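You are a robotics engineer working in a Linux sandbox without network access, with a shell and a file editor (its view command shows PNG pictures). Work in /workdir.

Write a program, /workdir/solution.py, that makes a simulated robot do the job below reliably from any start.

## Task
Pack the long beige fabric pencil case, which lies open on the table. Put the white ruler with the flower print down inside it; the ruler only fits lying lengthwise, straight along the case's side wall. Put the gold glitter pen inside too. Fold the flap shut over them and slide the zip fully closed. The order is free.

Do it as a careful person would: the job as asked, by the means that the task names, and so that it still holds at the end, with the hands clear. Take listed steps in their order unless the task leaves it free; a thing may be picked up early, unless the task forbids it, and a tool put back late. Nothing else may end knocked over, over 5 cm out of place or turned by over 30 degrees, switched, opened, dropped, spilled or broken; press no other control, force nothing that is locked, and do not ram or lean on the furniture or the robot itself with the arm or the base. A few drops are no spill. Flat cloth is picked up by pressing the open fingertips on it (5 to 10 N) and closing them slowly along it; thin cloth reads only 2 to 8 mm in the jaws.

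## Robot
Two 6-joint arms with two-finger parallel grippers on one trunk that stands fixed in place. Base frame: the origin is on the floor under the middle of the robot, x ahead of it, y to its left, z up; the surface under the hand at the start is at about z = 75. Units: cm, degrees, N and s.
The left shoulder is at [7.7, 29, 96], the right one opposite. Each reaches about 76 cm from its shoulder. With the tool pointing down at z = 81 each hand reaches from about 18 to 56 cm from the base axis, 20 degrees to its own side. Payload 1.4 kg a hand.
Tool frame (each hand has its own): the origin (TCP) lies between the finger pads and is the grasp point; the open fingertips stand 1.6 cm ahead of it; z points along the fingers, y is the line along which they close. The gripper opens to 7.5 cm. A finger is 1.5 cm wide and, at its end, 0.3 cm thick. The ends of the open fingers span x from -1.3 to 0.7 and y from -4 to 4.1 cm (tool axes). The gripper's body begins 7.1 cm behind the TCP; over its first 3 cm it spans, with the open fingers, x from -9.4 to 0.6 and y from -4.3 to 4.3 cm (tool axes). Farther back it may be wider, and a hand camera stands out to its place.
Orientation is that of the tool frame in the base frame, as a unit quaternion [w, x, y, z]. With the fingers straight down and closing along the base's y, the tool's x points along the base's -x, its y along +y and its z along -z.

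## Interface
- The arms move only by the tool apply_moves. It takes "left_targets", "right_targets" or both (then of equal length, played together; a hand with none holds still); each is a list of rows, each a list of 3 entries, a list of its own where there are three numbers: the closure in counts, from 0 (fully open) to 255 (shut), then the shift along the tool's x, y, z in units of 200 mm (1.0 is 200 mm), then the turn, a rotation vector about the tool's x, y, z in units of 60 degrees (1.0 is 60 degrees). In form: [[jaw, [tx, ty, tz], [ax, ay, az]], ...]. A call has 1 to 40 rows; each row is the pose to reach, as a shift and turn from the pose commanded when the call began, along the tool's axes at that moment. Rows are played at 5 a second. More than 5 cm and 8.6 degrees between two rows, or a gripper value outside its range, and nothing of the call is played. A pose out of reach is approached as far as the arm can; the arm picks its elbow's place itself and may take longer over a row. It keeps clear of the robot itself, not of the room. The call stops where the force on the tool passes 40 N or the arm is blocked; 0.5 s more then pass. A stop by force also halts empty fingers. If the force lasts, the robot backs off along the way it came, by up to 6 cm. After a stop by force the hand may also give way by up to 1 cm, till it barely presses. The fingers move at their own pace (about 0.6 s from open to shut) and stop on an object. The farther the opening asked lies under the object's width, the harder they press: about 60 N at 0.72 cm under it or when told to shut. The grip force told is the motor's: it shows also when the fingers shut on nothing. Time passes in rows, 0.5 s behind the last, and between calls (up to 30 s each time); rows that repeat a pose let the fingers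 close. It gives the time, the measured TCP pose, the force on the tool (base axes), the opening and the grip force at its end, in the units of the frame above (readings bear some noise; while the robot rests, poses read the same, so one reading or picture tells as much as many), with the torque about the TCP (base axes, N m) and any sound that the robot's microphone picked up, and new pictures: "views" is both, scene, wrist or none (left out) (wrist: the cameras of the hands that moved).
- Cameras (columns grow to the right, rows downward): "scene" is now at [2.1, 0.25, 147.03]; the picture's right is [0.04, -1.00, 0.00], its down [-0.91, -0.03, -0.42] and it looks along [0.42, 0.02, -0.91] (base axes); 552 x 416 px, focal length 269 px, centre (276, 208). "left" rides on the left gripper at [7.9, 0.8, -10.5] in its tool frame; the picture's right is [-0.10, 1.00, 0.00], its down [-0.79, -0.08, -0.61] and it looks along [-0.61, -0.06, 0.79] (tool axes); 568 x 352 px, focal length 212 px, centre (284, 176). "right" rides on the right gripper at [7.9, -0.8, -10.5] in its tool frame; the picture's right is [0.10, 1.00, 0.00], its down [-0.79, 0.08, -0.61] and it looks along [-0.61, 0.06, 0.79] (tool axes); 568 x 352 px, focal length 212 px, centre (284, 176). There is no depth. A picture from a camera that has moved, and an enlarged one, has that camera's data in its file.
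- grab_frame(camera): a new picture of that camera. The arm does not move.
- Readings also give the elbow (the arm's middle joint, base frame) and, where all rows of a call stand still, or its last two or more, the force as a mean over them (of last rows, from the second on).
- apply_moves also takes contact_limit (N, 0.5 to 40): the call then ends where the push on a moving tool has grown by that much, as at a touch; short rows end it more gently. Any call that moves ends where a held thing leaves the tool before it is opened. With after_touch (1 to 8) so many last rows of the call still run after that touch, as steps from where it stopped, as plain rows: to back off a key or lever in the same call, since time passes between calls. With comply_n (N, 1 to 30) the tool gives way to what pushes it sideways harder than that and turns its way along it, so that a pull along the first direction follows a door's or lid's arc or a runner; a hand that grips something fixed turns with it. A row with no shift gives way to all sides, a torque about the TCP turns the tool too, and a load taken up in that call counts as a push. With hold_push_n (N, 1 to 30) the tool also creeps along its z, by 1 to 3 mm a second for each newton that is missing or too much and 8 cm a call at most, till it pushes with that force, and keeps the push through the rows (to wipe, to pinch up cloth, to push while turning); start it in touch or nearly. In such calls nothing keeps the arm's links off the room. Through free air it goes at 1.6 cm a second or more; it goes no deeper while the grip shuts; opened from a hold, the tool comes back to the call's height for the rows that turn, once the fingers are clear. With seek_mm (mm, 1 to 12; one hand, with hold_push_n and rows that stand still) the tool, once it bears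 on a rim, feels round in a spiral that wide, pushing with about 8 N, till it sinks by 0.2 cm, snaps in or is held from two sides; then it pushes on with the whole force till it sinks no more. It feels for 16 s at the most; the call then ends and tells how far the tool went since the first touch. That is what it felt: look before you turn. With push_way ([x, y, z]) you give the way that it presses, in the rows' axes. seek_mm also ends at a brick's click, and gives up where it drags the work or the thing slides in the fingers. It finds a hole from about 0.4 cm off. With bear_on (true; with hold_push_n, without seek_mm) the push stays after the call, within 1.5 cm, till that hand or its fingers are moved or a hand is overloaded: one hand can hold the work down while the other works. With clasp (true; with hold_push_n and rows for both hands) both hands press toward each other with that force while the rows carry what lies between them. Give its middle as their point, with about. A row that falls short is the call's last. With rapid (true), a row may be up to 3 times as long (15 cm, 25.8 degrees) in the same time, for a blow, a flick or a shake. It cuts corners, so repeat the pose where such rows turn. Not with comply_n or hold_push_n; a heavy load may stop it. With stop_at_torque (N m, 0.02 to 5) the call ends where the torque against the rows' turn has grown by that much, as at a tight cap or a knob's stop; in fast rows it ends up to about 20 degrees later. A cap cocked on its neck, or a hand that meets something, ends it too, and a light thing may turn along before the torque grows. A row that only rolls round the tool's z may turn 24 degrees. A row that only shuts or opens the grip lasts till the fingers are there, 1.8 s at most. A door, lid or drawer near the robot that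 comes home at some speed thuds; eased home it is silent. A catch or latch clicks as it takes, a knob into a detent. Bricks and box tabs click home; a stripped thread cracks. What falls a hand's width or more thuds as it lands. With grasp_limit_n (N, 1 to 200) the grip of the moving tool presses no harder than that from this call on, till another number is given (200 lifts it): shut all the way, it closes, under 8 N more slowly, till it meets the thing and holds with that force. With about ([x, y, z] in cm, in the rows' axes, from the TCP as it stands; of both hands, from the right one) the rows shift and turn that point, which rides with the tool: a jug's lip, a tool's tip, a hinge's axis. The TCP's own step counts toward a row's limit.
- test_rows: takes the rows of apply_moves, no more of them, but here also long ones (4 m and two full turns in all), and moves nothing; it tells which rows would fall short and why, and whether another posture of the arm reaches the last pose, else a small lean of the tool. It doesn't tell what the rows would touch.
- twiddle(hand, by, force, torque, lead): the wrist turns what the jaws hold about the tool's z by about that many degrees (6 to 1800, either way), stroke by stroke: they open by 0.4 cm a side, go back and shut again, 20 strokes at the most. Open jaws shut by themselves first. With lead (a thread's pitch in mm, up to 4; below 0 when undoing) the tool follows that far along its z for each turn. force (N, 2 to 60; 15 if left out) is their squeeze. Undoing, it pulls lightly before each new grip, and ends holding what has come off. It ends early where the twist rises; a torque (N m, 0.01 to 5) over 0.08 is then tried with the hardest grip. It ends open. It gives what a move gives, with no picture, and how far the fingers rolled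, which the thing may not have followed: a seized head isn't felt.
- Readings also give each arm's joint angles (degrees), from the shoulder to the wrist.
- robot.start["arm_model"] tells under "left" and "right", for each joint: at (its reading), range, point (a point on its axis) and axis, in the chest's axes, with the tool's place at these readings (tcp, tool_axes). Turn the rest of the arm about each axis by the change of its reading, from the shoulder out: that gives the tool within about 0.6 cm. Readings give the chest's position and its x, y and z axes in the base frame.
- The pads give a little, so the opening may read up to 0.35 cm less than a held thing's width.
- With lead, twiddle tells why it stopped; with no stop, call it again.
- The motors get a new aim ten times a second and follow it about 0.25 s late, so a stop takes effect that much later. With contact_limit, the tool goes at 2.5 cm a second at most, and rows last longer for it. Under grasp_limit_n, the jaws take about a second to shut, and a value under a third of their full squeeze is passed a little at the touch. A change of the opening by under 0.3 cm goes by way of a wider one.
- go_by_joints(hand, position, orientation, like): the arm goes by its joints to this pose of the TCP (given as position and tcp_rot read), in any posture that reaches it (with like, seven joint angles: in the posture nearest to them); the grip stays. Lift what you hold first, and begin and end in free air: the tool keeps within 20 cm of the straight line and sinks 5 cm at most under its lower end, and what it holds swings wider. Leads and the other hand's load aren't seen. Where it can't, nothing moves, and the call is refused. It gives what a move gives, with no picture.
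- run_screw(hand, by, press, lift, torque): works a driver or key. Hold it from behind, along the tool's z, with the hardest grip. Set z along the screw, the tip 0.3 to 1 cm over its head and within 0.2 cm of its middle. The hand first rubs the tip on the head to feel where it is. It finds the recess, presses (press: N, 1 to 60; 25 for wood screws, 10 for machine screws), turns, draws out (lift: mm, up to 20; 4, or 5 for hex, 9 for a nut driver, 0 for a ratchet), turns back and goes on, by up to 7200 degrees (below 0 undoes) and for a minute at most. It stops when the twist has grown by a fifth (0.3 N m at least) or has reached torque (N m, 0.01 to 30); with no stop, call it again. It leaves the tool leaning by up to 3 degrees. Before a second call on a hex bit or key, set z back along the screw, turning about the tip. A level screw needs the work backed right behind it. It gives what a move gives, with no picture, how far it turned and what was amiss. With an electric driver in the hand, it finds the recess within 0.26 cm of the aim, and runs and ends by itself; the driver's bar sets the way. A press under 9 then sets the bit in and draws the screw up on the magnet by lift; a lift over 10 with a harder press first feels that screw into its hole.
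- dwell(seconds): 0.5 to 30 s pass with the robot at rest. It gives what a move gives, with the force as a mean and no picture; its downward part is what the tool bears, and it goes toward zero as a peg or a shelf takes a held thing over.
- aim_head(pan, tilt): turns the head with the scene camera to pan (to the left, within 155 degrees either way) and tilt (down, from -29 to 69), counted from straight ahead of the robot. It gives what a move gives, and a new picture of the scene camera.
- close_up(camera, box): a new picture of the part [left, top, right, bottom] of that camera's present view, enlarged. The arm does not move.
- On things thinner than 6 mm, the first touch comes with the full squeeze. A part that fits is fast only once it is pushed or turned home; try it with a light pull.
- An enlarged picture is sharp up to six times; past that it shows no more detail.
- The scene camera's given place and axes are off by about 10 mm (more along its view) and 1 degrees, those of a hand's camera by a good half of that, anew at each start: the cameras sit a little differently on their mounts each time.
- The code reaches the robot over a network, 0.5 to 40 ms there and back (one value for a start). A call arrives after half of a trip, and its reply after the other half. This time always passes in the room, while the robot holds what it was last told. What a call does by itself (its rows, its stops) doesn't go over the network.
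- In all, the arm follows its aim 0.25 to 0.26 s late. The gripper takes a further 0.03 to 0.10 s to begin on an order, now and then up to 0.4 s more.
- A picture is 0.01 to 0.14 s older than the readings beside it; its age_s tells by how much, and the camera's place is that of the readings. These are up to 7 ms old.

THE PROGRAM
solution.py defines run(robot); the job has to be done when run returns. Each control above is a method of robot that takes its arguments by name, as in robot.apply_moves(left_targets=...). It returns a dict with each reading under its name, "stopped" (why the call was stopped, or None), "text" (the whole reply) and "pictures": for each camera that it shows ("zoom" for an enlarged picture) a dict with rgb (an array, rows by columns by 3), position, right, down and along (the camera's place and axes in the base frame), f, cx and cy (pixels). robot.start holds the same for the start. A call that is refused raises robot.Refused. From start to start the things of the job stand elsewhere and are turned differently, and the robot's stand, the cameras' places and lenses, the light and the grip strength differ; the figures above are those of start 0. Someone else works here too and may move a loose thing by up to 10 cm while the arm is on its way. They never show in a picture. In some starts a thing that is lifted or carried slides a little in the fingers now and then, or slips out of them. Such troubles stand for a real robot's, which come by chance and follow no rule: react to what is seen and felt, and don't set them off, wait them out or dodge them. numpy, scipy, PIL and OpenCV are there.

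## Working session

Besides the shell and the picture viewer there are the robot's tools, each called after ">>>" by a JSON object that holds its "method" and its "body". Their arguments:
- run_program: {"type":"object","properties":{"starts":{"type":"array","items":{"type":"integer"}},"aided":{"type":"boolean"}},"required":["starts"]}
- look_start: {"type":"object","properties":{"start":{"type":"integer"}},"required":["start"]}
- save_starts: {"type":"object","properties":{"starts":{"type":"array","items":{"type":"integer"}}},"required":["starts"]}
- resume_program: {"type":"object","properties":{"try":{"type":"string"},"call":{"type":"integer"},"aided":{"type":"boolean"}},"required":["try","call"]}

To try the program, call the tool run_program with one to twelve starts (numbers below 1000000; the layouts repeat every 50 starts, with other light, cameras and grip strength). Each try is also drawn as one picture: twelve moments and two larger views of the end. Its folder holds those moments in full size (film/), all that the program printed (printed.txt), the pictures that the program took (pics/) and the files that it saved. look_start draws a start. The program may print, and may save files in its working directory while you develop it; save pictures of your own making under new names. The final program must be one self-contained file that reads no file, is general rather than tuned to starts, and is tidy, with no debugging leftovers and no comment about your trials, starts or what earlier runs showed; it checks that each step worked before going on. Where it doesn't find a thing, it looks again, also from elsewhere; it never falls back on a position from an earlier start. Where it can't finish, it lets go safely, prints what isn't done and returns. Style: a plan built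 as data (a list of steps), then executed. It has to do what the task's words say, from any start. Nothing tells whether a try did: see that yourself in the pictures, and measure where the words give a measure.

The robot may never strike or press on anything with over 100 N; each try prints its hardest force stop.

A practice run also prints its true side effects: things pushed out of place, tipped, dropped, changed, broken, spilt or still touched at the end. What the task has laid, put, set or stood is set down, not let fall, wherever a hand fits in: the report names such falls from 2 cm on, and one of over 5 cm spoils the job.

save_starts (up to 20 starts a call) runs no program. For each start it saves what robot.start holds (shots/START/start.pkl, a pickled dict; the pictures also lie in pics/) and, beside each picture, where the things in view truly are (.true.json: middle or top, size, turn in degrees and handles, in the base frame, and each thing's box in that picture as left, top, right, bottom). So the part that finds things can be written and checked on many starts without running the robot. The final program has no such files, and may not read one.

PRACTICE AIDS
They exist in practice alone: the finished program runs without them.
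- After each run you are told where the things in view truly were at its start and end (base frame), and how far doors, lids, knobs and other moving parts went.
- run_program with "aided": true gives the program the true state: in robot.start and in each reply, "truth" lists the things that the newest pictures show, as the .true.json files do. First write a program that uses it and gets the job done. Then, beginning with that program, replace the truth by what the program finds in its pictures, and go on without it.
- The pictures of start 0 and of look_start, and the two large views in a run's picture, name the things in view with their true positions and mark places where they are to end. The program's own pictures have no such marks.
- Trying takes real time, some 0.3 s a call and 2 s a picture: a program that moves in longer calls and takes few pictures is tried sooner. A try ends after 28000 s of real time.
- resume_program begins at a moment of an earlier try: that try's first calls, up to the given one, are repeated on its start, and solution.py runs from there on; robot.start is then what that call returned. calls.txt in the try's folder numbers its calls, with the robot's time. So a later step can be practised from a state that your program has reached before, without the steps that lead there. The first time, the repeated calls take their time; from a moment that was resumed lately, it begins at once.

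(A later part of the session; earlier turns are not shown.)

>>> {"method": "run_program", "body": {"starts": [101,102,103,104,105,106,107,108,109,110,111,112], "aided": true}}

```text
start 101: the program ran to its end; ended at 226 s after 176 calls; force stops 0; side effects: pencil case was pushed out of place; pencil case flap is still touched; pencil case zip is still touched; pen glitter does not stay where it was left; picture: runs/020_start101/film.png
truly, at the start (base frame, cm): floral ruler middle [39.2, 15.5, 75.1], turned -91.0 degrees; pencil case top [43.9, -3.5, 75.3], turned -10.0 degrees; glitter pen middle [39.3, -12.3, 75.6], turned 175.0 degrees; pencil case flap middle [43.4, -6.6, 78.9], turned to 110.0 degrees (shut 0.0, open 110.0); pencil case zip middle [36.5, -2.2, 79.5], slid to 16.0 (shut 0.0, open 16.0); pencil case middle [43.9, -3.5, 77.0], turned -10.0 degrees; zebra bookmark middle [63.3, -22.2, 76.5], turned -90.0 degrees; bird bookmark middle [65.2, -16.6, 76.5], turned -90.0 degrees; wrapped craft mat middle [63.1, -33.9, 75.1], turned -91.0 degrees; wrapped notebook middle [67.4, -20.1, 75.8], turned -90.0 degrees; pencil middle [69.2, -28.4, 75.4], turned -180.0 degrees; bear sticky note pack middle [62.6, -43.0, 75.2], turned -90.0 degrees; rubber stamp middle [60.0, 39.0, 78.9], turned -90.0 degrees; glue tape roller middle [69.8, -33.3, 75.7], turned -90.0 degrees
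truly, at the end (base frame, cm): floral ruler middle [35.5, -7.9, 80.6], turned -107.0 degrees; pencil case top [36.0, -7.5, 80.5], turned -10.0 degrees; glitter pen middle [35.2, -5.8, 80.3], turned 169.0 degrees; pencil case flap middle [33.7, -8.3, 83.6], turned to 17.0 degrees (shut 0.0, open 110.0); pencil case zip middle [39.1, -7.8, 87.6], slid to 1.89 (shut 0.0, open 16.0); pen button middle [41.2, -7.0, 84.5], slid to -0.0 (shut 0.0, open 0.4); key ring middle [44.1, -9.2, 87.8], turned to -5.0 degrees (shut -5.0, open 110.0); pencil case middle [35.1, -7.2, 81.9], turned -10.0 degrees; bird bookmark middle [65.2, -16.6, 76.5], turned -90.0 degrees; zebra bookmark middle [63.3, -22.2, 76.5], turned -90.0 degrees; wrapped notebook middle [67.4, -20.1, 75.8], turned -90.0 degrees; tape dispenser middle [71.0, 6.5, 78.6], turned -4.0 degrees; metal feather bookmark middle [74.6, -17.4, 76.6], turned -90.0 degrees; wrapped craft mat middle [63.1, -33.9, 75.1], turned -91.0 degrees; heart corner bookmark middle [73.1, -23.6, 76.6], turned -90.0 degrees; highlighter cap middle [79.2, -15.6, 75.6], turned -90.0 degrees
truly, parts that move: pencil case flap turns from 0 (shut) to 110 (open) degrees: 110 at the start, 17 to 110 on the way, 17 at the end; pencil case zip slides from 0 (shut) to 160 (open) mm: 160 at the start, 18.9 to 160 on the way, 18.9 at the end; stapler arm turns from 0 (shut) to 9 (open) degrees: -0 at the start, -0 to -0 on the way, -0 at the end; pen button slides from 0 (shut) to 4 (open) mm: -0 at the start, -0 to -0 on the way, -0 at the end; key ring turns from -5 (shut) to 110 (open) degrees: -0.2 at the start, -5 to -0.2 on the way, -5 at the end; letter scale tare button slides from 0 (shut) to 2 (open) mm: -0 at the start, -0 to -0 on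 the way, -0 at the end
TROUBLE close_zip the case is not where it was

start 102: the program ran to its end; ended at 241 s after 188 calls; force stops 0; side effects: pencil case was pushed out of place; picture: runs/020_start102/film.png
truly, at the start (base frame, cm): floral ruler middle [38.1, 26.3, 75.1], turned -178.0 degrees; pencil case top [42.9, 8.8, 75.3], turned 60.0 degrees; glitter pen middle [32.8, -13.0, 75.6], turned 117.0 degrees; pencil case flap middle [45.7, 7.2, 78.9], turned to 110.0 degrees (shut 0.0, open 110.0); pencil case zip middle [39.1, 2.3, 79.5], slid to 16.0 (shut 0.0, open 16.0); key ring middle [48.7, 18.3, 76.9], turned to -0.2 degrees (shut -5.0, open 110.0); pencil case middle [42.9, 8.8, 77.0], turned 60.0 degrees; rubber stamp middle [60.0, 44.0, 78.9], turned -90.0 degrees; tape dispenser middle [71.0, 11.5, 78.6], turned -4.0 degrees
truly, at the end (base frame, cm): glitter pen middle [50.7, 18.5, 76.1], turned -121.0 degrees; pencil case flap middle [51.6, 19.8, 78.7], turned to -0.0 degrees (shut 0.0, open 110.0); pencil case zip middle [47.4, 15.2, 79.5], slid to 14.52 (shut 0.0, open 16.0); pencil case middle [50.5, 20.4, 77.0], turned 59.0 degrees; pen button middle [54.5, 24.8, 76.0], slid to -0.0 (shut 0.0, open 0.4); bird bookmark middle [65.2, -11.5, 76.5], turned -90.0 degrees; tape dispenser middle [71.0, 11.5, 78.6], turned -4.0 degrees; wrapped notebook middle [67.4, -15.1, 75.8], turned -90.0 degrees; metal feather bookmark middle [74.6, -12.3, 76.6], turned -90.0 degrees; heart corner bookmark middle [73.1, -18.5, 76.6], turned -90.0 degrees; pencil middle [69.2, -23.4, 75.4], turned -180.0 degrees; wrapped craft mat middle [63.1, -28.9, 75.1], turned -91.0 degrees; highlighter cap middle [79.2, -10.6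, 75.6], turned -90.0 degrees
truly, parts that move: pencil case flap turns from 0 (shut) to 110 (open) degrees: 110 at the start, -0 to 110 on the way, -0 at the end; pencil case zip slides from 0 (shut) to 160 (open) mm: 160 at the start, 145.2 to 160 on the way, 145.2 at the end; key ring turns from -5 (shut) to 110 (open) degrees: -0.2 at the start, -0.8 to -0.2 on the way, -0.8 at the end; stapler arm turns from 0 (shut) to 9 (open) degrees: -0 at the start, -0 to -0 on the way, -0 at the end; pen button slides from 0 (shut) to 4 (open) mm: -0 at the start, -0 to -0 on the way, -0 at the end; letter scale tare button slides from 0 (shut) to 2 (open) mm: -0 at the start, -0 to -0 on the way, -0 at the end; top pedestal drawer slides from 0 (shut) to 455 (open) mm: 0 at the start, 0 to 0 on the way, 0 at the end
TROUBLE close_zip the case is not where it was

start 103: the program ran to its end; ended at 93 s after 46 calls; force stops 0; side effects: none; picture: runs/020_start103/film.png
truly, at the start (base frame, cm): floral ruler middle [43.5, 9.4, 75.1], turned -100.0 degrees; pencil case top [55.0, -5.0, 75.3], turned -90.0 degrees; glitter pen middle [47.1, -6.2, 75.6], turned 67.0 degrees; pencil case flap middle [51.8, -5.0, 78.9], turned to 110.0 degrees (shut 0.0, open 110.0); key ring middle [54.6, -16.1, 76.9], turned to -0.2 degrees (shut -5.0, open 110.0); pencil case middle [55.0, -5.0, 77.0], turned -90.0 degrees
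truly, at the end (base frame, cm): floral ruler middle [43.0, 6.0, 75.1], turned -97.0 degrees; pencil case top [55.0, -5.0, 75.3], turned -90.0 degrees; glitter pen middle [47.1, -6.2, 75.6], turned 67.0 degrees; pencil case flap middle [51.8, -5.0, 78.9], turned to 110.0 degrees (shut 0.0, open 110.0); pencil case zip middle [55.1, 2.6, 79.5], slid to 16.0 (shut 0.0, open 16.0); pencil case middle [55.0, -5.0, 77.0], turned -90.0 degrees; pen button middle [44.2, -13.0, 75.5], slid to -0.0 (shut 0.0, open 0.4); key ring middle [54.6, -16.1, 76.9], turned to -0.2 degrees (shut -5.0, open 110.0); bird bookmark middle [70.2, -16.6, 76.5], turned -90.0 degrees; zebra bookmark middle [68.3, -22.2, 76.5], turned -90.0 degrees; rubber stamp middle [65.0, 39.0, 78.9], turned -90.0 degrees; wrapped notebook middle [72.4, -20.1, 75.8], turned -90.0 degrees; letter scale tare button middle [72.9, 37.5, 76.9], slid to -0.0 (shut 0.0, open 0.2)
truly, parts that move: pencil case flap turns from 0 (shut) to 110 (open) degrees: 110 at the start, 110 to 110 on the way, 110 at the end; key ring turns from -5 (shut) to 110 (open) degrees: -0.2 at the start, -0.2 to -0.2 on the way, -0.2 at the end; pencil case zip slides from 0 (shut) to 160 (open) mm: 160 at the start, 160 to 160 on the way, 160 at the end; pen button slides from 0 (shut) to 4 (open) mm: -0 at the start, -0 to -0 on the way, -0 at the end; letter scale tare button slides from 0 (shut) to 2 (open) mm: -0 at the start, -0 to -0 on the way, -0 at the end
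TROUBLE pack_ruler the left arm stopped short: stopped in row 4 (left hand): the held thing left the tool; the commanded pose is now the measured one

start 104: the program ran to its end; ended at 234 s after 188 calls; force stops 0; side effects: none; picture: runs/020_start104/film.png
truly, at the start (base frame, cm): floral ruler middle [29.7, 19.5, 75.1], turned 79.0 degrees; pencil case top [41.5, -11.4, 75.3], turned 45.0 degrees; glitter pen middle [35.9, -28.4, 75.6], turned 124.0 degrees; pencil case flap middle [43.8, -13.6, 78.9], turned to 110.0 degrees (shut 0.0, open 110.0); pencil case zip middle [36.2, -16.8, 79.5], slid to 16.0 (shut 0.0, open 16.0); pencil case middle [41.5, -11.4, 77.0], turned 45.0 degrees; key ring middle [49.5, -3.7, 76.9], turned to -0.2 degrees (shut -5.0, open 110.0); zebra bookmark middle [58.3, -22.2, 76.5], turned -90.0 degrees; wrapped craft mat middle [58.1, -33.9, 75.1], turned -91.0 degrees; bird bookmark middle [60.2, -16.6, 76.5], turned -90.0 degrees; bear sticky note pack middle [57.6, -43.0, 75.2], turned -90.0 degrees; wrapped notebook middle [62.4, -20.1, 75.8], turned -90.0 degrees; pencil middle [64.2, -28.4, 75.4], turned -180.0 degrees; glue tape roller middle [64.8, -33.3, 75.7], turned -90.0 degrees; heart corner bookmark middle [68.1, -23.6, 76.6], turned -90.0 degrees; cat index tab pack middle [59.6, -50.7, 75.2], turned -89.0 degrees
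truly, at the end (base frame, cm): floral ruler middle [43.3, -10.4, 75.7], turned 133.0 degrees; pencil case top [43.0, -10.0, 75.3], turned 43.0 degrees; glitter pen middle [41.4, -9.4, 75.9], turned -137.0 degrees; pencil case flap middle [43.8, -10.9, 78.7], turned to -0.0 degrees (shut 0.0, open 110.0); pencil case zip middle [46.2, -6.9, 79.5], slid to 4.04 (shut 0.0, open 16.0)
truly, parts that move: pencil case flap turns from 0 (shut) to 110 (open) degrees: 110 at the start, -0 to 110 on the way, -0 at the end; pencil case zip slides from 0 (shut) to 160 (open) mm: 160 at the start, 40.4 to 160 on the way, 40.4 at the end; key ring turns from -5 (shut) to 110 (open) degrees: -0.2 at the start, -2.2 to -0.2 on the way, -2.2 at the end; stapler arm turns from 0 (shut) to 9 (open) degrees: -0 at the start, -0 to -0 on the way, -0 at the end; pen button slides from 0 (shut) to 4 (open) mm: -0 at the start, -0 to -0 on the way, -0 at the end; letter scale tare button slides from 0 (shut) to 2 (open) mm: -0 at the start, -0 to -0 on the way, -0 at the end

start 105: the program ran to its end; ended at 144 s after 96 calls; force stops 0; side effects: none; picture: runs/020_start105/film.png
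truly, at the start (base frame, cm): floral ruler middle [32.7, 14.5, 75.1], turned 145.0 degrees; pencil case top [46.3, -1.4, 75.3], turned 157.0 degrees; glitter pen middle [31.0, -15.2, 75.6], turned 76.0 degrees; pencil case flap middle [47.5, 1.5, 78.9], turned to 110.0 degrees (shut 0.0, open 110.0); pen button middle [29.2, -22.3, 75.5], slid to -0.0 (shut 0.0, open 0.4); key ring middle [36.2, 3.2, 76.9], turned to -0.2 degrees (shut -5.0, open 110.0); pencil case middle [46.3, -1.4, 77.0], turned 157.0 degrees; zebra bookmark middle [63.3, -12.2, 76.5], turned -90.0 degrees; wrapped craft mat middle [63.1, -23.9, 75.1], turned -91.0 degrees; bird bookmark middle [65.2, -6.6, 76.5], turned -90.0 degrees; bear sticky note pack middle [62.6, -33.0, 75.2], turned -90.0 degrees; wrapped notebook middle [67.4, -10.1, 75.8], turned -90.0 degrees
truly, at the end (base frame, cm): pencil case top [46.0, -1.3, 75.3], turned 157.0 degrees; glitter pen middle [31.2, -20.6, 75.6], turned 77.0 degrees; pencil case middle [46.0, -1.3, 77.0], turned 157.0 degrees; pen button middle [29.5, -27.7, 75.5], slid to -0.0 (shut 0.0, open 0.4); wrapped craft mat middle [63.1, -23.9, 75.1], turned -91.0 degrees; bear sticky note pack middle [62.6, -33.0, 75.2], turned -90.0 degrees; glue tape roller middle [69.8, -23.3, 75.7], turned -90.0 degrees
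truly, parts that move: pencil case flap turns from 0 (shut) to 110 (open) degrees: 110 at the start, 110 to 110 on the way, 110 at the end; pen button slides from 0 (shut) to 4 (open) mm: -0 at the start, -0 to -0 on the way, -0 at the end; key ring turns from -5 (shut) to 110 (open) degrees: -0.2 at the start, -0.7 to -0.2 on the way, -0.7 at the end; pencil case zip slides from 0 (shut) to 160 (open) mm: 160 at the start, 160 to 160 on the way, 160 at the end; stapler arm turns from 0 (shut) to 9 (open) degrees: -0 at the start, -0 to -0 on the way, -0 at the end
TROUBLE pack_pen the pen is not where it was

start 106: the program ran to its end; ended at 99 s after 48 calls; force stops 0; side effects: none; picture: runs/020_start106/film.png
truly, at the start (base frame, cm): floral ruler middle [28.5, 6.6, 75.1], turned -169.0 degrees; pencil case top [38.9, -4.9, 75.3], turned -94.0 degrees; glitter pen middle [46.1, -28.1, 75.6], turned -150.0 degrees; pencil case flap middle [35.7, -4.7, 78.9], turned to 110.0 degrees (shut 0.0, open 110.0); pencil case zip middle [39.5, 2.6, 79.5], slid to 16.0 (shut 0.0, open 16.0); key ring middle [37.7, -15.9, 76.9], turned to -0.2 degrees (shut -5.0, open 110.0); pencil case middle [38.9, -4.9, 77.0], turned -94.0 degrees; zebra bookmark middle [58.3, -17.2, 76.5], turned -90.0 degrees; wrapped craft mat middle [58.1, -28.9, 75.1], turned -91.0 degrees; bird bookmark middle [60.2, -11.6, 76.5], turned -90.0 degrees; wrapped notebook middle [62.4, -15.1, 75.8], turned -90.0 degrees; bear sticky note pack middle [57.6, -38.0, 75.2], turned -90.0 degrees
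truly, at the end (base frame, cm): floral ruler middle [43.3, -1.3, 78.2], turned -82.0 degrees; glitter pen middle [46.1, -28.1, 75.6], turned -150.0 degrees; pencil case flap middle [35.7, -4.7, 78.9], turned to 110.0 degrees (shut 0.0, open 110.0); pencil case middle [38.9, -4.9, 77.0], turned -94.0 degrees; key ring middle [37.7, -15.9, 76.9], turned to -0.3 degrees (shut -5.0, open 110.0); bird bookmark middle [60.2, -11.6, 76.5], turned -90.0 degrees; zebra bookmark middle [58.3, -17.2, 76.5], turned -90.0 degrees; wrapped notebook middle [62.4, -15.1, 75.8], turned -90.0 degrees; pen button middle [52.5, -24.4, 75.6], slid to -0.0 (shut 0.0, open 0.4); metal feather bookmark middle [69.6, -12.4, 76.6], turned -90.0 degrees; heart corner bookmark middle [68.1, -18.6, 76.6], turned -90.0 degrees; pencil middle [64.2, -23.4, 75.4], turned -180.0 degrees; wrapped craft mat middle [58.1, -28.9, 75.1], turned -91.0 degrees; highlighter middle [74.2, -15.9, 75.6], turned -90.0 degrees; glue tape roller middle [64.8, -28.3, 75.7], turned -90.0 degrees; highlighter middle [75.9, -16.1, 75.6], turned -90.0 degrees
truly, parts that move: pencil case flap turns from 0 (shut) to 110 (open) degrees: 110 at the start, 110 to 110 on the way, 110 at the end; pencil case zip slides from 0 (shut) to 160 (open) mm: 160 at the start, 160 to 160 on the way, 160 at the end; key ring turns from -5 (shut) to 110 (open) degrees: -0.2 at the start, -0.3 to -0.2 on the way, -0.3 at the end; stapler arm turns from 0 (shut) to 9 (open) degrees: -0 at the start, -0 to -0 on the way, -0 at the end; pen button slides from 0 (shut) to 4 (open) mm: -0 at the start, -0 to -0 on the way, -0 at the end
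TROUBLE pack_ruler the left arm stopped short: stopped in row 16 (left hand): the held thing left the tool; the commanded pose is now the measured one

start 107: the program ran to its end; ended at 27 s after 13 calls; force stops 0; side effects: none; picture: runs/020_start107/film.png
truly, at the start (base frame, cm): floral ruler middle [46.8, 15.3, 75.1], turned -62.0 degrees; pencil case top [38.5, -12.4, 75.3], turned -150.0 degrees; glitter pen middle [43.4, -26.0, 75.6], turned -173.0 degrees; pencil case flap middle [36.9, -9.6, 78.9], turned to 110.0 degrees (shut 0.0, open 110.0); key ring middle [28.7, -17.6, 76.9], turned to -0.2 degrees (shut -5.0, open 110.0); pencil case middle [38.5, -12.4, 77.0], turned -150.0 degrees; zebra bookmark middle [58.3, -22.2, 76.5], turned -90.0 degrees; wrapped craft mat middle [58.1, -33.9, 75.1], turned -91.0 degrees; bird bookmark middle [60.2, -16.6, 76.5], turned -90.0 degrees; wrapped notebook middle [62.4, -20.1, 75.8], turned -90.0 degrees; bear sticky note pack middle [57.6, -43.0, 75.2], turned -90.0 degrees; pencil middle [64.2, -28.4, 75.4], turned -180.0 degrees; glue tape roller middle [64.8, -33.3, 75.7], turned -90.0 degrees; heart corner bookmark middle [68.1, -23.6, 76.6], turned -90.0 degrees; tape dispenser middle [66.0, 6.5, 78.6], turned -4.0 degrees
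truly, at the end (base frame, cm): pencil case top [38.5, -12.4, 75.3], turned -150.0 degrees; glitter pen middle [43.4, -26.0, 75.6], turned -173.0 degrees; pencil case flap middle [36.9, -9.6, 78.9], turned to 110.0 degrees (shut 0.0, open 110.0); pencil case zip middle [45.1, -8.7, 79.5], slid to 16.0 (shut 0.0, open 16.0); key ring middle [28.7, -17.6, 76.9], turned to -0.2 degrees (shut -5.0, open 110.0); pencil case middle [38.5, -12.4, 77.0], turned -150.0 degrees; pen button middle [50.7, -25.1, 75.5], slid to -0.0 (shut 0.0, open 0.4); zebra bookmark middle [58.3, -22.2, 76.5], turned -90.0 degrees; bird bookmark middle [60.2, -16.6, 76.5], turned -90.0 degrees; wrapped notebook middle [62.4, -20.1, 75.8], turned -90.0 degrees; wrapped craft mat middle [58.1, -33.9, 75.1], turned -91.0 degrees; pencil middle [64.2, -28.4, 75.4], turned -180.0 degrees; bear sticky note pack middle [57.6, -43.0, 75.2], turned -90.0 degrees; clear sticky note pack middle [56.7, -63.0, 75.2], turned -90.0 degrees; heart corner bookmark middle [68.1, -23.6, 76.6], turned -90.0 degrees; cat index tab pack middle [59.6, -50.7, 75.2], turned -89.0 degrees
truly, parts that move: pencil case flap turns from 0 (shut) to 110 (open) degrees: 110 at the start, 110 to 110 on the way, 110 at the end; key ring turns from -5 (shut) to 110 (open) degrees: -0.2 at the start, -0.2 to -0.2 on the way, -0.2 at the end; stapler arm turns from 0 (shut) to 9 (open) degrees: -0 at the start, -0 to -0 on the way, -0 at the end; pencil case zip slides from 0 (shut) to 160 (open) mm: 160 at the start, 160 to 160 on the way, 160 at the end; pen button slides from 0 (shut) to 4 (open) mm: -0 at the start, -0 to -0 on the way, -0 at the end
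TROUBLE calibrate the left arm stopped short: out of reach

start 108: the program ran to its end; ended at 221 s after 178 calls; force stops 0; side effects: pencil case was pushed out of place; picture: runs/020_start108/film.png
truly, at the start (base frame, cm): floral ruler middle [47.4, 17.9, 75.1], turned -98.0 degrees; pencil case top [33.4, -10.2, 75.3], turned -98.0 degrees; glitter pen middle [32.3, -27.9, 75.6], turned -99.0 degrees; pencil case flap middle [30.2, -9.8, 78.9], turned to 110.0 degrees (shut 0.0, open 110.0); pencil case zip middle [34.5, -2.7, 79.5], slid to 16.0 (shut 0.0, open 16.0); key ring middle [31.5, -21.1, 76.9], turned to -0.2 degrees (shut -5.0, open 110.0); pencil case middle [33.4, -10.2, 77.0], turned -98.0 degrees; zebra bookmark middle [58.3, -22.2, 76.5], turned -90.0 degrees; wrapped craft mat middle [58.1, -33.9, 75.1], turned -91.0 degrees; bird bookmark middle [60.2, -16.6, 76.5], turned -90.0 degrees; wrapped notebook middle [62.4, -20.1, 75.8], turned -90.0 degrees; bear sticky note pack middle [57.6, -43.0, 75.2], turned -90.0 degrees; pencil middle [64.2, -28.4, 75.4], turned -180.0 degrees; glue tape roller middle [64.8, -33.3, 75.7], turned -90.0 degrees; heart corner bookmark middle [68.1, -23.6, 76.6], turned -90.0 degrees; metal feather bookmark middle [69.6, -17.4, 76.6], turned -90.0 degrees
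truly, at the end (base frame, cm): floral ruler middle [30.6, -26.4, 75.6], turned 172.0 degrees; pencil case top [31.1, -26.3, 75.3], turned -98.0 degrees; glitter pen middle [32.4, -27.5, 75.9], turned -98.0 degrees; pencil case flap middle [29.9, -26.1, 78.7], turned to -0.0 degrees (shut 0.0, open 110.0); pencil case zip middle [32.2, -18.8, 79.5], slid to 15.97 (shut 0.0, open 16.0); pen button middle [33.3, -20.2, 75.9], slid to -0.0 (shut 0.0, open 0.4); pencil case middle [31.1, -26.3, 77.0], turned -98.0 degrees; key ring middle [29.2, -37.2, 76.8], turned to -1.3 degrees (shut -5.0, open 110.0); zebra bookmark middle [58.3, -22.2, 76.5], turned -90.0 degrees; bird bookmark middle [60.2, -16.6, 76.5], turned -90.0 degrees; wrapped notebook middle [62.4, -20.1, 75.8], turned -90.0 degrees; wrapped craft mat middle [58.1, -33.9, 75.1], turned -91.0 degrees; heart corner bookmark middle [68.1, -23.6, 76.6], turned -90.0 degrees; metal feather bookmark middle [69.6, -17.4, 76.6], turned -90.0 degrees; glue tape roller middle [64.8, -33.3, 75.7], turned -90.0 degrees; bear sticky note pack middle [57.6, -43.0, 75.2], turned -90.0 degrees
truly, parts that move: pencil case flap turns from 0 (shut) to 110 (open) degrees: 110 at the start, -0 to 110 on the way, -0 at the end; pencil case zip slides from 0 (shut) to 160 (open) mm: 160 at the start, 159.7 to 160 on the way, 159.7 at the end; key ring turns from -5 (shut) to 110 (open) degrees: -0.2 at the start, -1.3 to 1.6 on the way, -1.3 at the end; stapler arm turns from 0 (shut) to 9 (open) degrees: -0 at the start, -0 to -0 on the way, -0 at the end; pen button slides from 0 (shut) to 4 (open) mm: -0 at the start, -0 to -0 on the way, -0 at the end; letter scale tare button slides from 0 (shut) to 2 (open) mm: -0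 at the start, -0 to -0 on the way, -0 at the end
TROUBLE close_zip the case is not where it was

start 109: the program ran to its end; ended at 236 s after 176 calls; force stops 0; side effects: pencil case was pushed out of place; picture: runs/020_start109/film.png
truly, at the start (base frame, cm): floral ruler middle [43.4, -2.9, 75.1], turned -7.0 degrees; pencil case top [50.1, 3.3, 75.3], turned 83.0 degrees; glitter pen middle [37.2, -30.9, 75.6], turned 96.0 degrees; pencil case flap middle [53.3, 2.9, 78.9], turned to 110.0 degrees (shut 0.0, open 110.0); pencil case middle [50.1, 3.3, 77.0], turned 83.0 degrees; key ring middle [51.8, 14.3, 76.9], turned to -0.2 degrees (shut -5.0, open 110.0); zebra bookmark middle [63.3, -22.2, 76.5], turned -90.0 degrees; bird bookmark middle [65.2, -16.6, 76.5], turned -90.0 degrees; wrapped notebook middle [67.4, -20.1, 75.8], turned -90.0 degrees
truly, at the end (base frame, cm): glitter pen middle [52.5, 15.1, 75.9], turned -98.0 degrees; pencil case flap middle [52.3, 16.2, 78.7], turned to -0.0 degrees (shut 0.0, open 110.0); pencil case zip middle [50.5, 11.8, 79.5], slid to 12.97 (shut 0.0, open 16.0); pencil case middle [51.1, 16.3, 77.0], turned 83.0 degrees; pen button middle [53.5, 22.4, 75.8], slid to -0.0 (shut 0.0, open 0.4); tape dispenser middle [71.0, 6.5, 78.6], turned -4.0 degrees; bird bookmark middle [65.2, -16.6, 76.5], turned -90.0 degrees; zebra bookmark middle [63.3, -22.2, 76.5], turned -90.0 degrees; wrapped notebook middle [67.4, -20.1, 75.8], turned -90.0 degrees; metal feather bookmark middle [74.6, -17.4, 76.6], turned -90.0 degrees; highlighter cap middle [79.2, -15.6, 75.6], turned -90.0 degrees; highlighter cap middle [80.9, -15.7, 75.6], turned -90.0 degrees; heart corner bookmark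 middle [73.1, -23.6, 76.6], turned -90.0 degrees; pencil middle [69.2, -28.4, 75.4], turned -180.0 degrees; highlighter middle [79.2, -20.9, 75.6], turned -90.0 degrees; highlighter middle [80.9, -21.1, 75.6], turned -90.0 degrees
truly, parts that move: pencil case flap turns from 0 (shut) to 110 (open) degrees: 110 at the start, -0 to 110 on the way, -0 at the end; key ring turns from -5 (shut) to 110 (open) degrees: -0.2 at the start, -0.2 to -0.2 on the way, -0.2 at the end; stapler arm turns from 0 (shut) to 9 (open) degrees: -0 at the start, -0 to -0 on the way, -0 at the end; pencil case zip slides from 0 (shut) to 160 (open) mm: 160 at the start, 129.7 to 160 on the way, 129.7 at the end; pen button slides from 0 (shut) to 4 (open) mm: -0 at the start, -0 to -0 on the way, -0 at the end; letter scale tare button slides from 0 (shut) to 2 (open) mm: -0 at the start, -0 to -0 on the way, -0 at the end
TROUBLE close_zip the case is not where it was

start 110: the program ran to its end; ended at 148 s after 107 calls; force stops 0; side effects: none; picture: runs/020_start110/film.png
truly, at the start (base frame, cm): floral ruler middle [32.7, 22.0, 75.1], turned 60.0 degrees; pencil case top [39.4, -9.3, 75.3], turned -148.0 degrees; glitter pen middle [29.6, -26.3, 75.6], turned -29.0 degrees; pencil case flap middle [37.7, -6.6, 78.9], turned to 110.0 degrees (shut 0.0, open 110.0); key ring middle [29.8, -14.8, 76.9], turned to -0.2 degrees (shut -5.0, open 110.0); pencil case middle [39.4, -9.3, 77.0], turned -148.0 degrees; pen button middle [23.2, -22.7, 75.5], slid to -0.0 (shut 0.0, open 0.4); zebra bookmark middle [58.3, -22.2, 76.5], turned -90.0 degrees; bird bookmark middle [60.2, -16.6, 76.5], turned -90.0 degrees; wrapped craft mat middle [58.1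, -33.9, 75.1], turned -91.0 degrees; wrapped notebook middle [62.4, -20.1, 75.8], turned -90.0 degrees; pencil middle [64.2, -28.4, 75.4], turned -180.0 degrees; bear sticky note pack middle [57.6, -43.0, 75.2], turned -90.0 degrees; glue tape roller middle [64.8, -33.3, 75.7], turned -90.0 degrees; heart corner bookmark middle [68.1, -23.6, 76.6], turned -90.0 degrees; metal feather bookmark middle [69.6, -17.4, 76.6], turned -90.0 degrees
truly, at the end (base frame, cm): floral ruler middle [38.4, -8.5, 76.7], turned -58.0 degrees; glitter pen middle [29.6, -26.3, 75.6], turned -29.0 degrees; pencil case flap middle [37.6, -6.7, 78.9], turned to 110.0 degrees (shut 0.0, open 110.0); pencil case zip middle [45.7, -5.4, 79.5], slid to 16.0 (shut 0.0, open 16.0); pen button middle [23.2, -22.7, 75.5], slid to -0.0 (shut 0.0, open 0.4); key ring middle [29.6, -14.9, 76.9], turned to -0.5 degrees (shut -5.0, open 110.0); pencil case middle [39.2, -9.4, 77.0], turned -148.0 degrees; zebra bookmark middle [58.3, -22.2, 76.5], turned -90.0 degrees; wrapped craft mat middle [58.1, -33.9, 75.1], turned -91.0 degrees; bird bookmark middle [60.2, -16.6, 76.5], turned -90.0 degrees; wrapped notebook middle [62.4, -20.1, 75.8], turned -90.0 degrees; glue tape roller middle [64.8, -33.3, 75.7], turned -90.0 degrees; heart corner bookmark middle [68.1, -23.6, 76.6], turned -90.0 degrees
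truly, parts that move: pencil case flap turns from 0 (shut) to 110 (open) degrees: 110 at the start, 110 to 110 on the way, 110 at the end; key ring turns from -5 (shut) to 110 (open) degrees: -0.2 at the start, -0.5 to -0.2 on the way, -0.5 at the end; pen button slides from 0 (shut) to 4 (open) mm: -0 at the start, -0 to -0 on the way, -0 at the end; stapler arm turns from 0 (shut) to 9 (open) degrees: -0 at the start, -0 to -0 on the way, -0 at the end; pencil case zip slides from 0 (shut) to 160 (open) mm: 160 at the start, 160 to 160 on the way, 160 at the end; letter scale tare button slides from 0 (shut) to 2 (open) mm: -0 at the start, -0 to -0 on the way, -0 at the end
TROUBLE pack_pen the right arm stopped short: out of reach

start 111: the program ran to its end; ended at 87 s after 43 calls; force stops 0; side effects: none; picture: runs/020_start111/film.png
truly, at the start (base frame, cm): floral ruler middle [46.4, 5.0, 75.1], turned -56.0 degrees; pencil case top [50.7, -12.4, 75.3], turned 174.0 degrees; glitter pen middle [39.3, -27.2, 75.6], turned -152.0 degrees; pencil case flap middle [51.0, -9.2, 78.9], turned to 110.0 degrees (shut 0.0, open 110.0); key ring middle [39.7, -10.9, 76.9], turned to -0.2 degrees (shut -5.0, open 110.0); pencil case middle [50.7, -12.4, 77.0], turned 174.0 degrees; rubber stamp middle [65.0, 39.0, 78.9], turned -90.0 degrees; stapler arm middle [65.5, 53.8, 79.1], turned to -0.0 degrees (shut 0.0, open 9.0)
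truly, at the end (base frame, cm): floral ruler middle [46.2, 5.2, 75.1], turned -56.0 degrees; pencil case top [50.7, -12.4, 75.3], turned 174.0 degrees; glitter pen middle [39.3, -27.2, 75.6], turned -152.0 degrees; pencil case flap middle [51.0, -9.2, 78.9], turned to 110.0 degrees (shut 0.0, open 110.0); pencil case zip middle [58.2, -13.3, 79.5], slid to 16.0 (shut 0.0, open 16.0); key ring middle [39.7, -10.9, 76.9], turned to -0.2 degrees (shut -5.0, open 110.0); pencil case middle [50.7, -12.4, 77.0], turned 174.0 degrees; pen button middle [45.8, -23.7, 75.5], slid to -0.0 (shut 0.0, open 0.4); tape dispenser middle [76.0, 6.5, 78.6], turned -4.0 degrees; bird bookmark middle [70.2, -16.6, 76.5], turned -90.0 degrees; zebra bookmark middle [68.3, -22.2, 76.5], turned -90.0 degrees; wrapped notebook middle [72.4, -20.1, 75.8], turned -90.0 degrees; ink pad middle [85.0, 16.6, 75.8], turned -90.0 degrees; metal feather bookmark middle [79.6, -17.4, 76.6], turned -90.0 degrees; heart corner bookmark middle [78.1, -23.6, 76.6], turned -90.0 degrees; highlighter cap middle [84.2, -15.6, 75.6], turned -90.0 degrees
truly, parts that move: pencil case flap turns from 0 (shut) to 110 (open) degrees: 110 at the start, 110 to 110 on the way, 110 at the end; key ring turns from -5 (shut) to 110 (open) degrees: -0.2 at the start, -0.2 to -0.2 on the way, -0.2 at the end; stapler arm turns from 0 (shut) to 9 (open) degrees: -0 at the start, -0 to -0 on the way, -0 at the end; pencil case zip slides from 0 (shut) to 160 (open) mm: 160 at the start, 160 to 160 on the way, 160 at the end; pen button slides from 0 (shut) to 4 (open) mm: -0 at the start, -0 to -0 on the way, -0 at the end
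TROUBLE pack_ruler the left arm stopped short: stopped in row 5 (left hand): the held thing left the tool; the commanded pose is now the measured one

start 112: the program ran to its end; ended at 239 s after 181 calls; force stops 0; side effects: none; picture: runs/020_start112/film.png
truly, at the start (base frame, cm): floral ruler middle [40.7, 25.4, 75.1], turned 121.0 degrees; pencil case top [39.6, 2.6, 75.3], turned -122.0 degrees; glitter pen middle [26.3, -6.5, 75.6], turned 88.0 degrees; pencil case flap middle [36.9, 4.3, 78.9], turned to 110.0 degrees (shut 0.0, open 110.0); key ring middle [33.4, -6.6, 76.9], turned to -0.2 degrees (shut -5.0, open 110.0); pen button middle [26.1, -13.9, 75.5], slid to -0.0 (shut 0.0, open 0.4); pencil case middle [39.6, 2.6, 77.0], turned -122.0 degrees; rubber stamp middle [55.0, 49.0, 78.9], turned -90.0 degrees; zebra bookmark middle [58.3, -12.2, 76.5], turned -90.0 degrees; bird bookmark middle [60.2, -6.6, 76.5], turned -90.0 degrees; stapler arm middle [55.5, 63.8, 79.1], turned to -0.0 degrees (shut 0.0, open 9.0); wrapped craft mat middle [58.1, -23.9, 75.1], turned -91.0 degrees; wrapped notebook middle [62.4, -10.1, 75.8], turned -90.0 degrees; stapler middle [55.5, 64.0, 76.6], turned -84.0 degrees
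truly, at the end (base frame, cm): pencil case top [39.4, 2.5, 75.3], turned -120.0 degrees; glitter pen middle [38.8, 4.4, 76.1], turned 60.0 degrees; pencil case flap middle [38.3, 3.1, 78.7], turned to -0.0 degrees (shut 0.0, open 110.0); pencil case zip middle [35.6, -4.1, 79.5], slid to 0.78 (shut 0.0, open 16.0); clear sticky note pack middle [56.7, -53.0, 75.2], turned -90.0 degrees
truly, parts that move: pencil case flap turns from 0 (shut) to 110 (open) degrees: 110 at the start, -0 to 110 on the way, -0 at the end; key ring turns from -5 (shut) to 110 (open) degrees: -0.2 at the start, -2 to -0.2 on the way, -2 at the end; pen button slides from 0 (shut) to 4 (open) mm: -0 at the start, -0 to -0 on the way, -0 at the end; stapler arm turns from 0 (shut) to 9 (open) degrees: -0 at the start, -0 to -0 on the way, -0 at the end; pencil case zip slides from 0 (shut) to 160 (open) mm: 160 at the start, 7.8 to 160 on the way, 7.8 at the end; letter scale tare button slides from 0 (shut) to 2 (open) mm: -0 at the start, -0 to -0 on the way, -0 at the end
```

```bash
cd /workdir; for s in 101 102 104 108 109 112; do echo == $s; grep -A12 -E "^top" runs/020_start$s/log.txt | grep -E "top|pinched|pull (-4|4|9)" | cut -c1-130;  grep -B1 "^top" runs/020_start$s/log.txt | head -1;  done; grep ">>" runs/020_start1{07,10}/log.txt
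```

```text
== 101
top 3.66
  [206s] pinched r gap 0.45 miss [ 0.11 -0.    0.02] | case [ 0.48 -0.36 -0.11] -0 t0 flap 79.3 zip 16.0
  [209s] pull -4 r gap 0.45 miss [-0.02  0.03  0.87] | case [ 0.48 -0.36 -0.11] -0 t0 flap 79.4 zip 12.77
  [213s] pull 4 r gap 0.45 miss [-0.09  0.15  0.81] | case [ 0.57 -0.34 -0.11] -0 t0 flap 42.1 zip 4.94
  [217s] pull 9.3 r gap 0.44 miss [-0.2   0.11  0.73] | case [ 2.73 -0.48 -0.11] 1 t0 flap 17.1 zip 1.89
  sight case r q 0.98 change [-0.3   0.02  0.19] [-0.13  0.09  0.04] err [ 0.36 -0.28 -0.11]
== 102
top 3.77
  [220s] pinched l gap 0.44 miss [-0.13  0.02  0.02] | case [ 0.44 -0.46  0.01] 1 t0 flap -0.0 zip 16.0
  [223s] pull -4 l gap 0.44 miss [-0.7  -1.27  0.79] | case [ 1.6  -0.81  0.01] -0 t0 flap -0.0 zip 15.36
  [228s] pull 4 l gap 0.44 miss [-0.32 -1.17  0.75] | case [ 9.16 -1.08  0.01] 1 t0 flap -0.0 zip 14.72
  [231s] pull 9.3 l gap 0.44 miss [-0.19 -0.83  0.71] | case [14.63 -0.99  0.01] -0 t0 flap -0.0 zip 14.52
  sight case l q 0.98 change [-0.    0.01 -0.04] [ 0.04  0.03 -0.02] err [ 0.44 -0.46  0.01]
== 104
top 3.92
  [212s] pinched r gap 0.46 miss [-0.06  0.03 -0.11] | case [-1.56  0.59  0.01] -1 t0 flap -0.0 zip 16.0
  [214s] pull -4 r gap 0.46 miss [-2.15 -1.83  0.8 ] | case [-1.42  0.59  0.01] -1 t0 flap -0.0 zip 15.64
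  [219s] pull 4 r gap 0.46 miss [-2.44 -2.25  0.93] | case [0.28 0.48 0.01] -1 t0 flap -0.0 zip 9.98
  [222s] pull 9.3 r gap 0.46 miss [-2.1  -1.96  1.02] | case [0.35 0.56 0.01] -1 t0 flap -0.0 zip 4.37
  sight case r q 0.95 change [ 0.06  0.05 -0.1 ] [ 0.08 -0.05  0.19] err [-1.57  0.73  0.01]
== 108
top 3.7
  [202s] pinched r gap 0.46 miss [-0.05  0.04 -0.04] | case [ 0.13 -0.14  0.02] -1 t1 flap -0.0 zip 16.0
  [205s] pull -4 r gap 0.46 miss [0.56 1.29 0.85] | case [2.01 0.1  0.02] -1 t0 flap -0.0 zip 15.98
  [209s] pull 4 r gap 0.47 miss [1.07 1.46 0.85] | case [9.7  0.68 0.02] -1 t0 flap -0.0 zip 15.98
  [213s] pull 9.3 r gap 0.47 miss [1.45 1.41 0.85] | case [15.    1.06  0.02] -1 t0 flap -0.0 zip 15.97
  sight case r q 1.00 change [ 0.01 -0.06 -0.04] [-0.01 -0.14 -0.12] err [0.11 0.06 0.02]
== 109
top 3.97
  [217s] pinched l gap 0.36 miss [ 0.07 -0.07  0.03] | case [-0.76  0.97 -0.17] -0 t1 flap -0.0 zip 16.0
  [220s] pull -4 l gap 0.40 miss [ 0.04 -1.04  0.9 ] | case [-0.67  0.98 -0.17] -0 t0 flap -0.0 zip 13.93
  [224s] pull 4 l gap 0.38 miss [ 0.33 -1.05  0.87] | case [ 6.84  0.56 -0.17] -1 t0 flap -0.0 zip 13.41
  [228s] pull 9.3 l gap 0.38 miss [ 0.25 -1.18  0.79] | case [11.47  0.5  -0.17] -1 t0 flap -0.0 zip 12.97
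  sight case l q 1.00 change [0.11 0.07 0.03] [ 0.04 -0.2   0.05] err [-0.68  1.18 -0.17]
== 112
top 3.75
  [213s] pinched l gap 0.46 miss [ 0.04 -0.01  0.08] | case [0.18 0.62 0.11] 1 t0 flap -0.0 zip 16.0
  [216s] pull -4 l gap 0.45 miss [0.31 0.2  0.92] | case [0.13 0.71 0.11] 1 t0 flap -0.0 zip 13.21
  [220s] pull 4 l gap 0.46 miss [0.45 0.21 1.  ] | case [0.76 0.62 0.11] 1 t0 flap -0.0 zip 5.98
  [224s] pull 9.3 l gap 0.46 miss [0.53 0.15 1.08] | case [0.85 0.67 0.11] 1 t0 flap -0.0 zip 0.78
  sight case l q 1.00 change [ 0.01  0.03 -0.03] [ 0.06 -0.13  0.06] err [0.15 0.48 0.11]
runs/020_start107/log.txt:   >> None ["left hand out of reach, approached as far as the arm can: row 11 (row 11: the arm would meet the robot's body; short by 1.3 cm and 7.0 degrees)"]
runs/020_start110/log.txt:   >> stopped in row 3 (left hand): the held thing left the tool; the commanded pose is now the measured one []
runs/020_start110/log.txt:   >> None ["right hand out of reach, approached as far as the arm can: row 1 (row 1: the arm would meet the robot's body; short by 0.4 cm and 0.0 degrees)"]
```

```bash
cd /workdir; for s in 103 106 111; do echo == $s; tail -n +6 runs/020_start$s/log.txt | sed 's/| case.*//' | cut -c1-190; done
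```

```text
== 103
calibration [ 0.9  0.   2.2  0.  -0.4 -1.1  0.8 -0.3  0.7  0.1 -2.2  0.8 -1.9  0.   1. ] q [0.97 0.99 0.96 0.89 0.82 0.93 0.93 0.96 0.84 1.  ] res [1.1 1.7 2.1 3.1 2.3 0.5 2.  0.5 1.6 0.8]
calibration [ 0.9  0.8  0.5  2.1  0.3 -1.1  1.3 -0.2  0.4  0.3 -2.4 -0.4 -2.4 -0.   0.6] q [0.98 0.99 0.97 0.92 0.98 0.93 0.92 0.97 0.88 1.  ] res [1.8 1.3 2.5 1.7 1.  0.6 0.7 0.6 0.3 0.3]
ruler plan 40 left (180, 0) -18 180 15
  sight ruler l q 1.00 change [-1.02  2.1  -0.29] [ 0.    0.49 -0.15] err [ 1.11 -0.12  0.3 ]
  sight ruler l q 0.99 change [ 0.04  0.28 -0.18] [-0.03  0.59  0.55] err [ 1.07 -0.4   0.48]
touch [-0.06  0.04  0.66] at -0.06
  [85s] gripped l gap 3.03 miss [-0.02  0.09  0.68] | ruler in case [-14.6 -11.4   0.1] z[0.  0.2] yaw 80 tilt 0 err(tool) [-1.17 -0.28 -0.56] 
  [88s] lifted l gap 3.03 miss [-0.03  0.11 -0.36] | ruler in case [-14.6 -11.5   9.6] z[9.5 9.7] yaw 80 tilt 0 err(tool) [-1.08 -0.31 -0.34] 
meeting 20 [42.  0. 89.] [-45.   0.   0.]
   >> stopped in row 4 (left hand): the held thing left the tool; the commanded pose is now the measured one []
TROUBLE pack_ruler the left arm stopped short: stopped in row 4 (left hand): the held thing left the tool; the commanded pose is now the measured one
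  [90s] trouble l gap 1.82 miss [0. 0. 0.] | ruler in case [-11.  -12.    0.1] z[0.  0.2] yaw 83 tilt 0 err(tool) [-0.44  2.42 10.57] 
== 106
calibration [-0.6  0.5 -0.1 -1.5  0.1 -1.1 -0.7  0.3  0.2 -0.5  0.1 -1.1 -0.4  1.  -0.3] q [1.   0.99 0.99 0.98 0.95 0.93 0.97 0.97 0.99 0.98] res [0.9 0.4 0.5 1.6 0.9 0.9 1.4 0.9 1.1 0.7]
calibration [-0.3  0.6 -0.4 -1.3 -0.2 -1.7 -0.8  0.6  0.  -0.5  0.1 -1.6 -0.3  1.1 -0.9] q [1.   0.99 0.99 0.99 0.95 0.93 0.98 0.97 1.   0.96] res [0.8 1.3 0.5 2.7 0.9 0.6 2.  0.9 1.1 0.6]
ruler plan 40 left (180, 0) -18 180 15
  sight ruler l q 1.00 change [-0.08  0.78 -0.08] [-0.02  0.18 -0.75] err [-0.27 -0.04  0.08]
  sight ruler l q 0.99 change [ 0.07  0.28 -0.01] [-0.06  0.01  0.41] err [-0.34 -0.31  0.1 ]
touch [ 0.03 -0.04  0.69] at 0.02
  [88s] gripped l gap 3.03 miss [-0.4  -0.07  0.64] | ruler in case [-10.61 -11.67   0.1 ] z[0.  0.2] yaw 15 tilt 0 err(tool) [ 0.33 -0.42 -0.18] 
  [91s] lifted l gap 3.03 miss [ 0.01  0.04 -0.01] | ruler in case [-10.74 -11.28  10.1 ] z[10.  10.2] yaw 15 tilt 1 err(tool) [ 0.31 -0.42 -0.1 ] 
meeting 20 [42.  0. 89.] [-45.   0.   0.]
   >> stopped in row 16 (left hand): the held thing left the tool; the commanded pose is now the measured one []
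TROUBLE pack_ruler the left arm stopped short: stopped in row 16 (left hand): the held thing left the tool; the commanded pose is now the measured one
  [96s] trouble l gap 1.67 miss [0. 0. 0.] | ruler in case [-3.9   4.14  3.2 ] z[0.  6.4] yaw -78 tilt 22 err(tool) [-1.15  6.79  8.84] 
== 111
calibration [ 0.8  1.1 -0.3  0.9 -0.1  0.1  0.5 -0.2  0.5 -1.5 -0.5  1.  -0.4 -0.6  1. ] q [0.98 0.99 0.95 0.97 0.97 0.94 0.97 0.95 0.93 1.  ] res [0.4 0.6 1.1 0.6 0.9 0.4 0.5 1.  0.7 0.7]
calibration [ 0.8  1.2 -0.4  0.7 -0.1 -0.   0.4 -0.1  0.5 -1.5 -0.5  0.5 -0.5 -0.5  0.5] q [0.97 0.99 0.95 0.97 0.97 0.94 0.97 0.95 0.93 0.99] res [0.7 0.7 1.5 0.4 1.1 0.5 0.5 4.4 0.8 0.5]
ruler plan 36 left (0, 0) -18 180 15
  sight ruler l q 1.00 change [ 0.33  0.35 -0.28] [-0.    0.44  0.18] err [-0.09 -0.19  0.28]
  sight ruler l q 0.98 change [ 0.15  0.12 -0.25] [0.01 0.11 0.17] err [-0.24 -0.31  0.53]
touch [-0.14  0.14  0.65] at -0.06
  [82s] gripped l gap 3.00 miss [-0.15  0.22  0.66] | ruler in case [  6.22 -17.04   0.1 ] z[0.  0.2] yaw 40 tilt 0 err(tool) [ 0.21 -0.35 -0.72] 
   >> stopped in row 5 (left hand): the held thing left the tool; the commanded pose is now the measured one []
TROUBLE pack_ruler the left arm stopped short: stopped in row 5 (left hand): the held thing left the tool; the commanded pose is now the measured one
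  [84s] trouble l gap 1.85 miss [0. 0. 0.] | ruler in case [  6.32 -17.03   0.1 ] z[0.  0.2] yaw 40 tilt 0 err(tool) [ 0.38 -0.05  7.39] 
```

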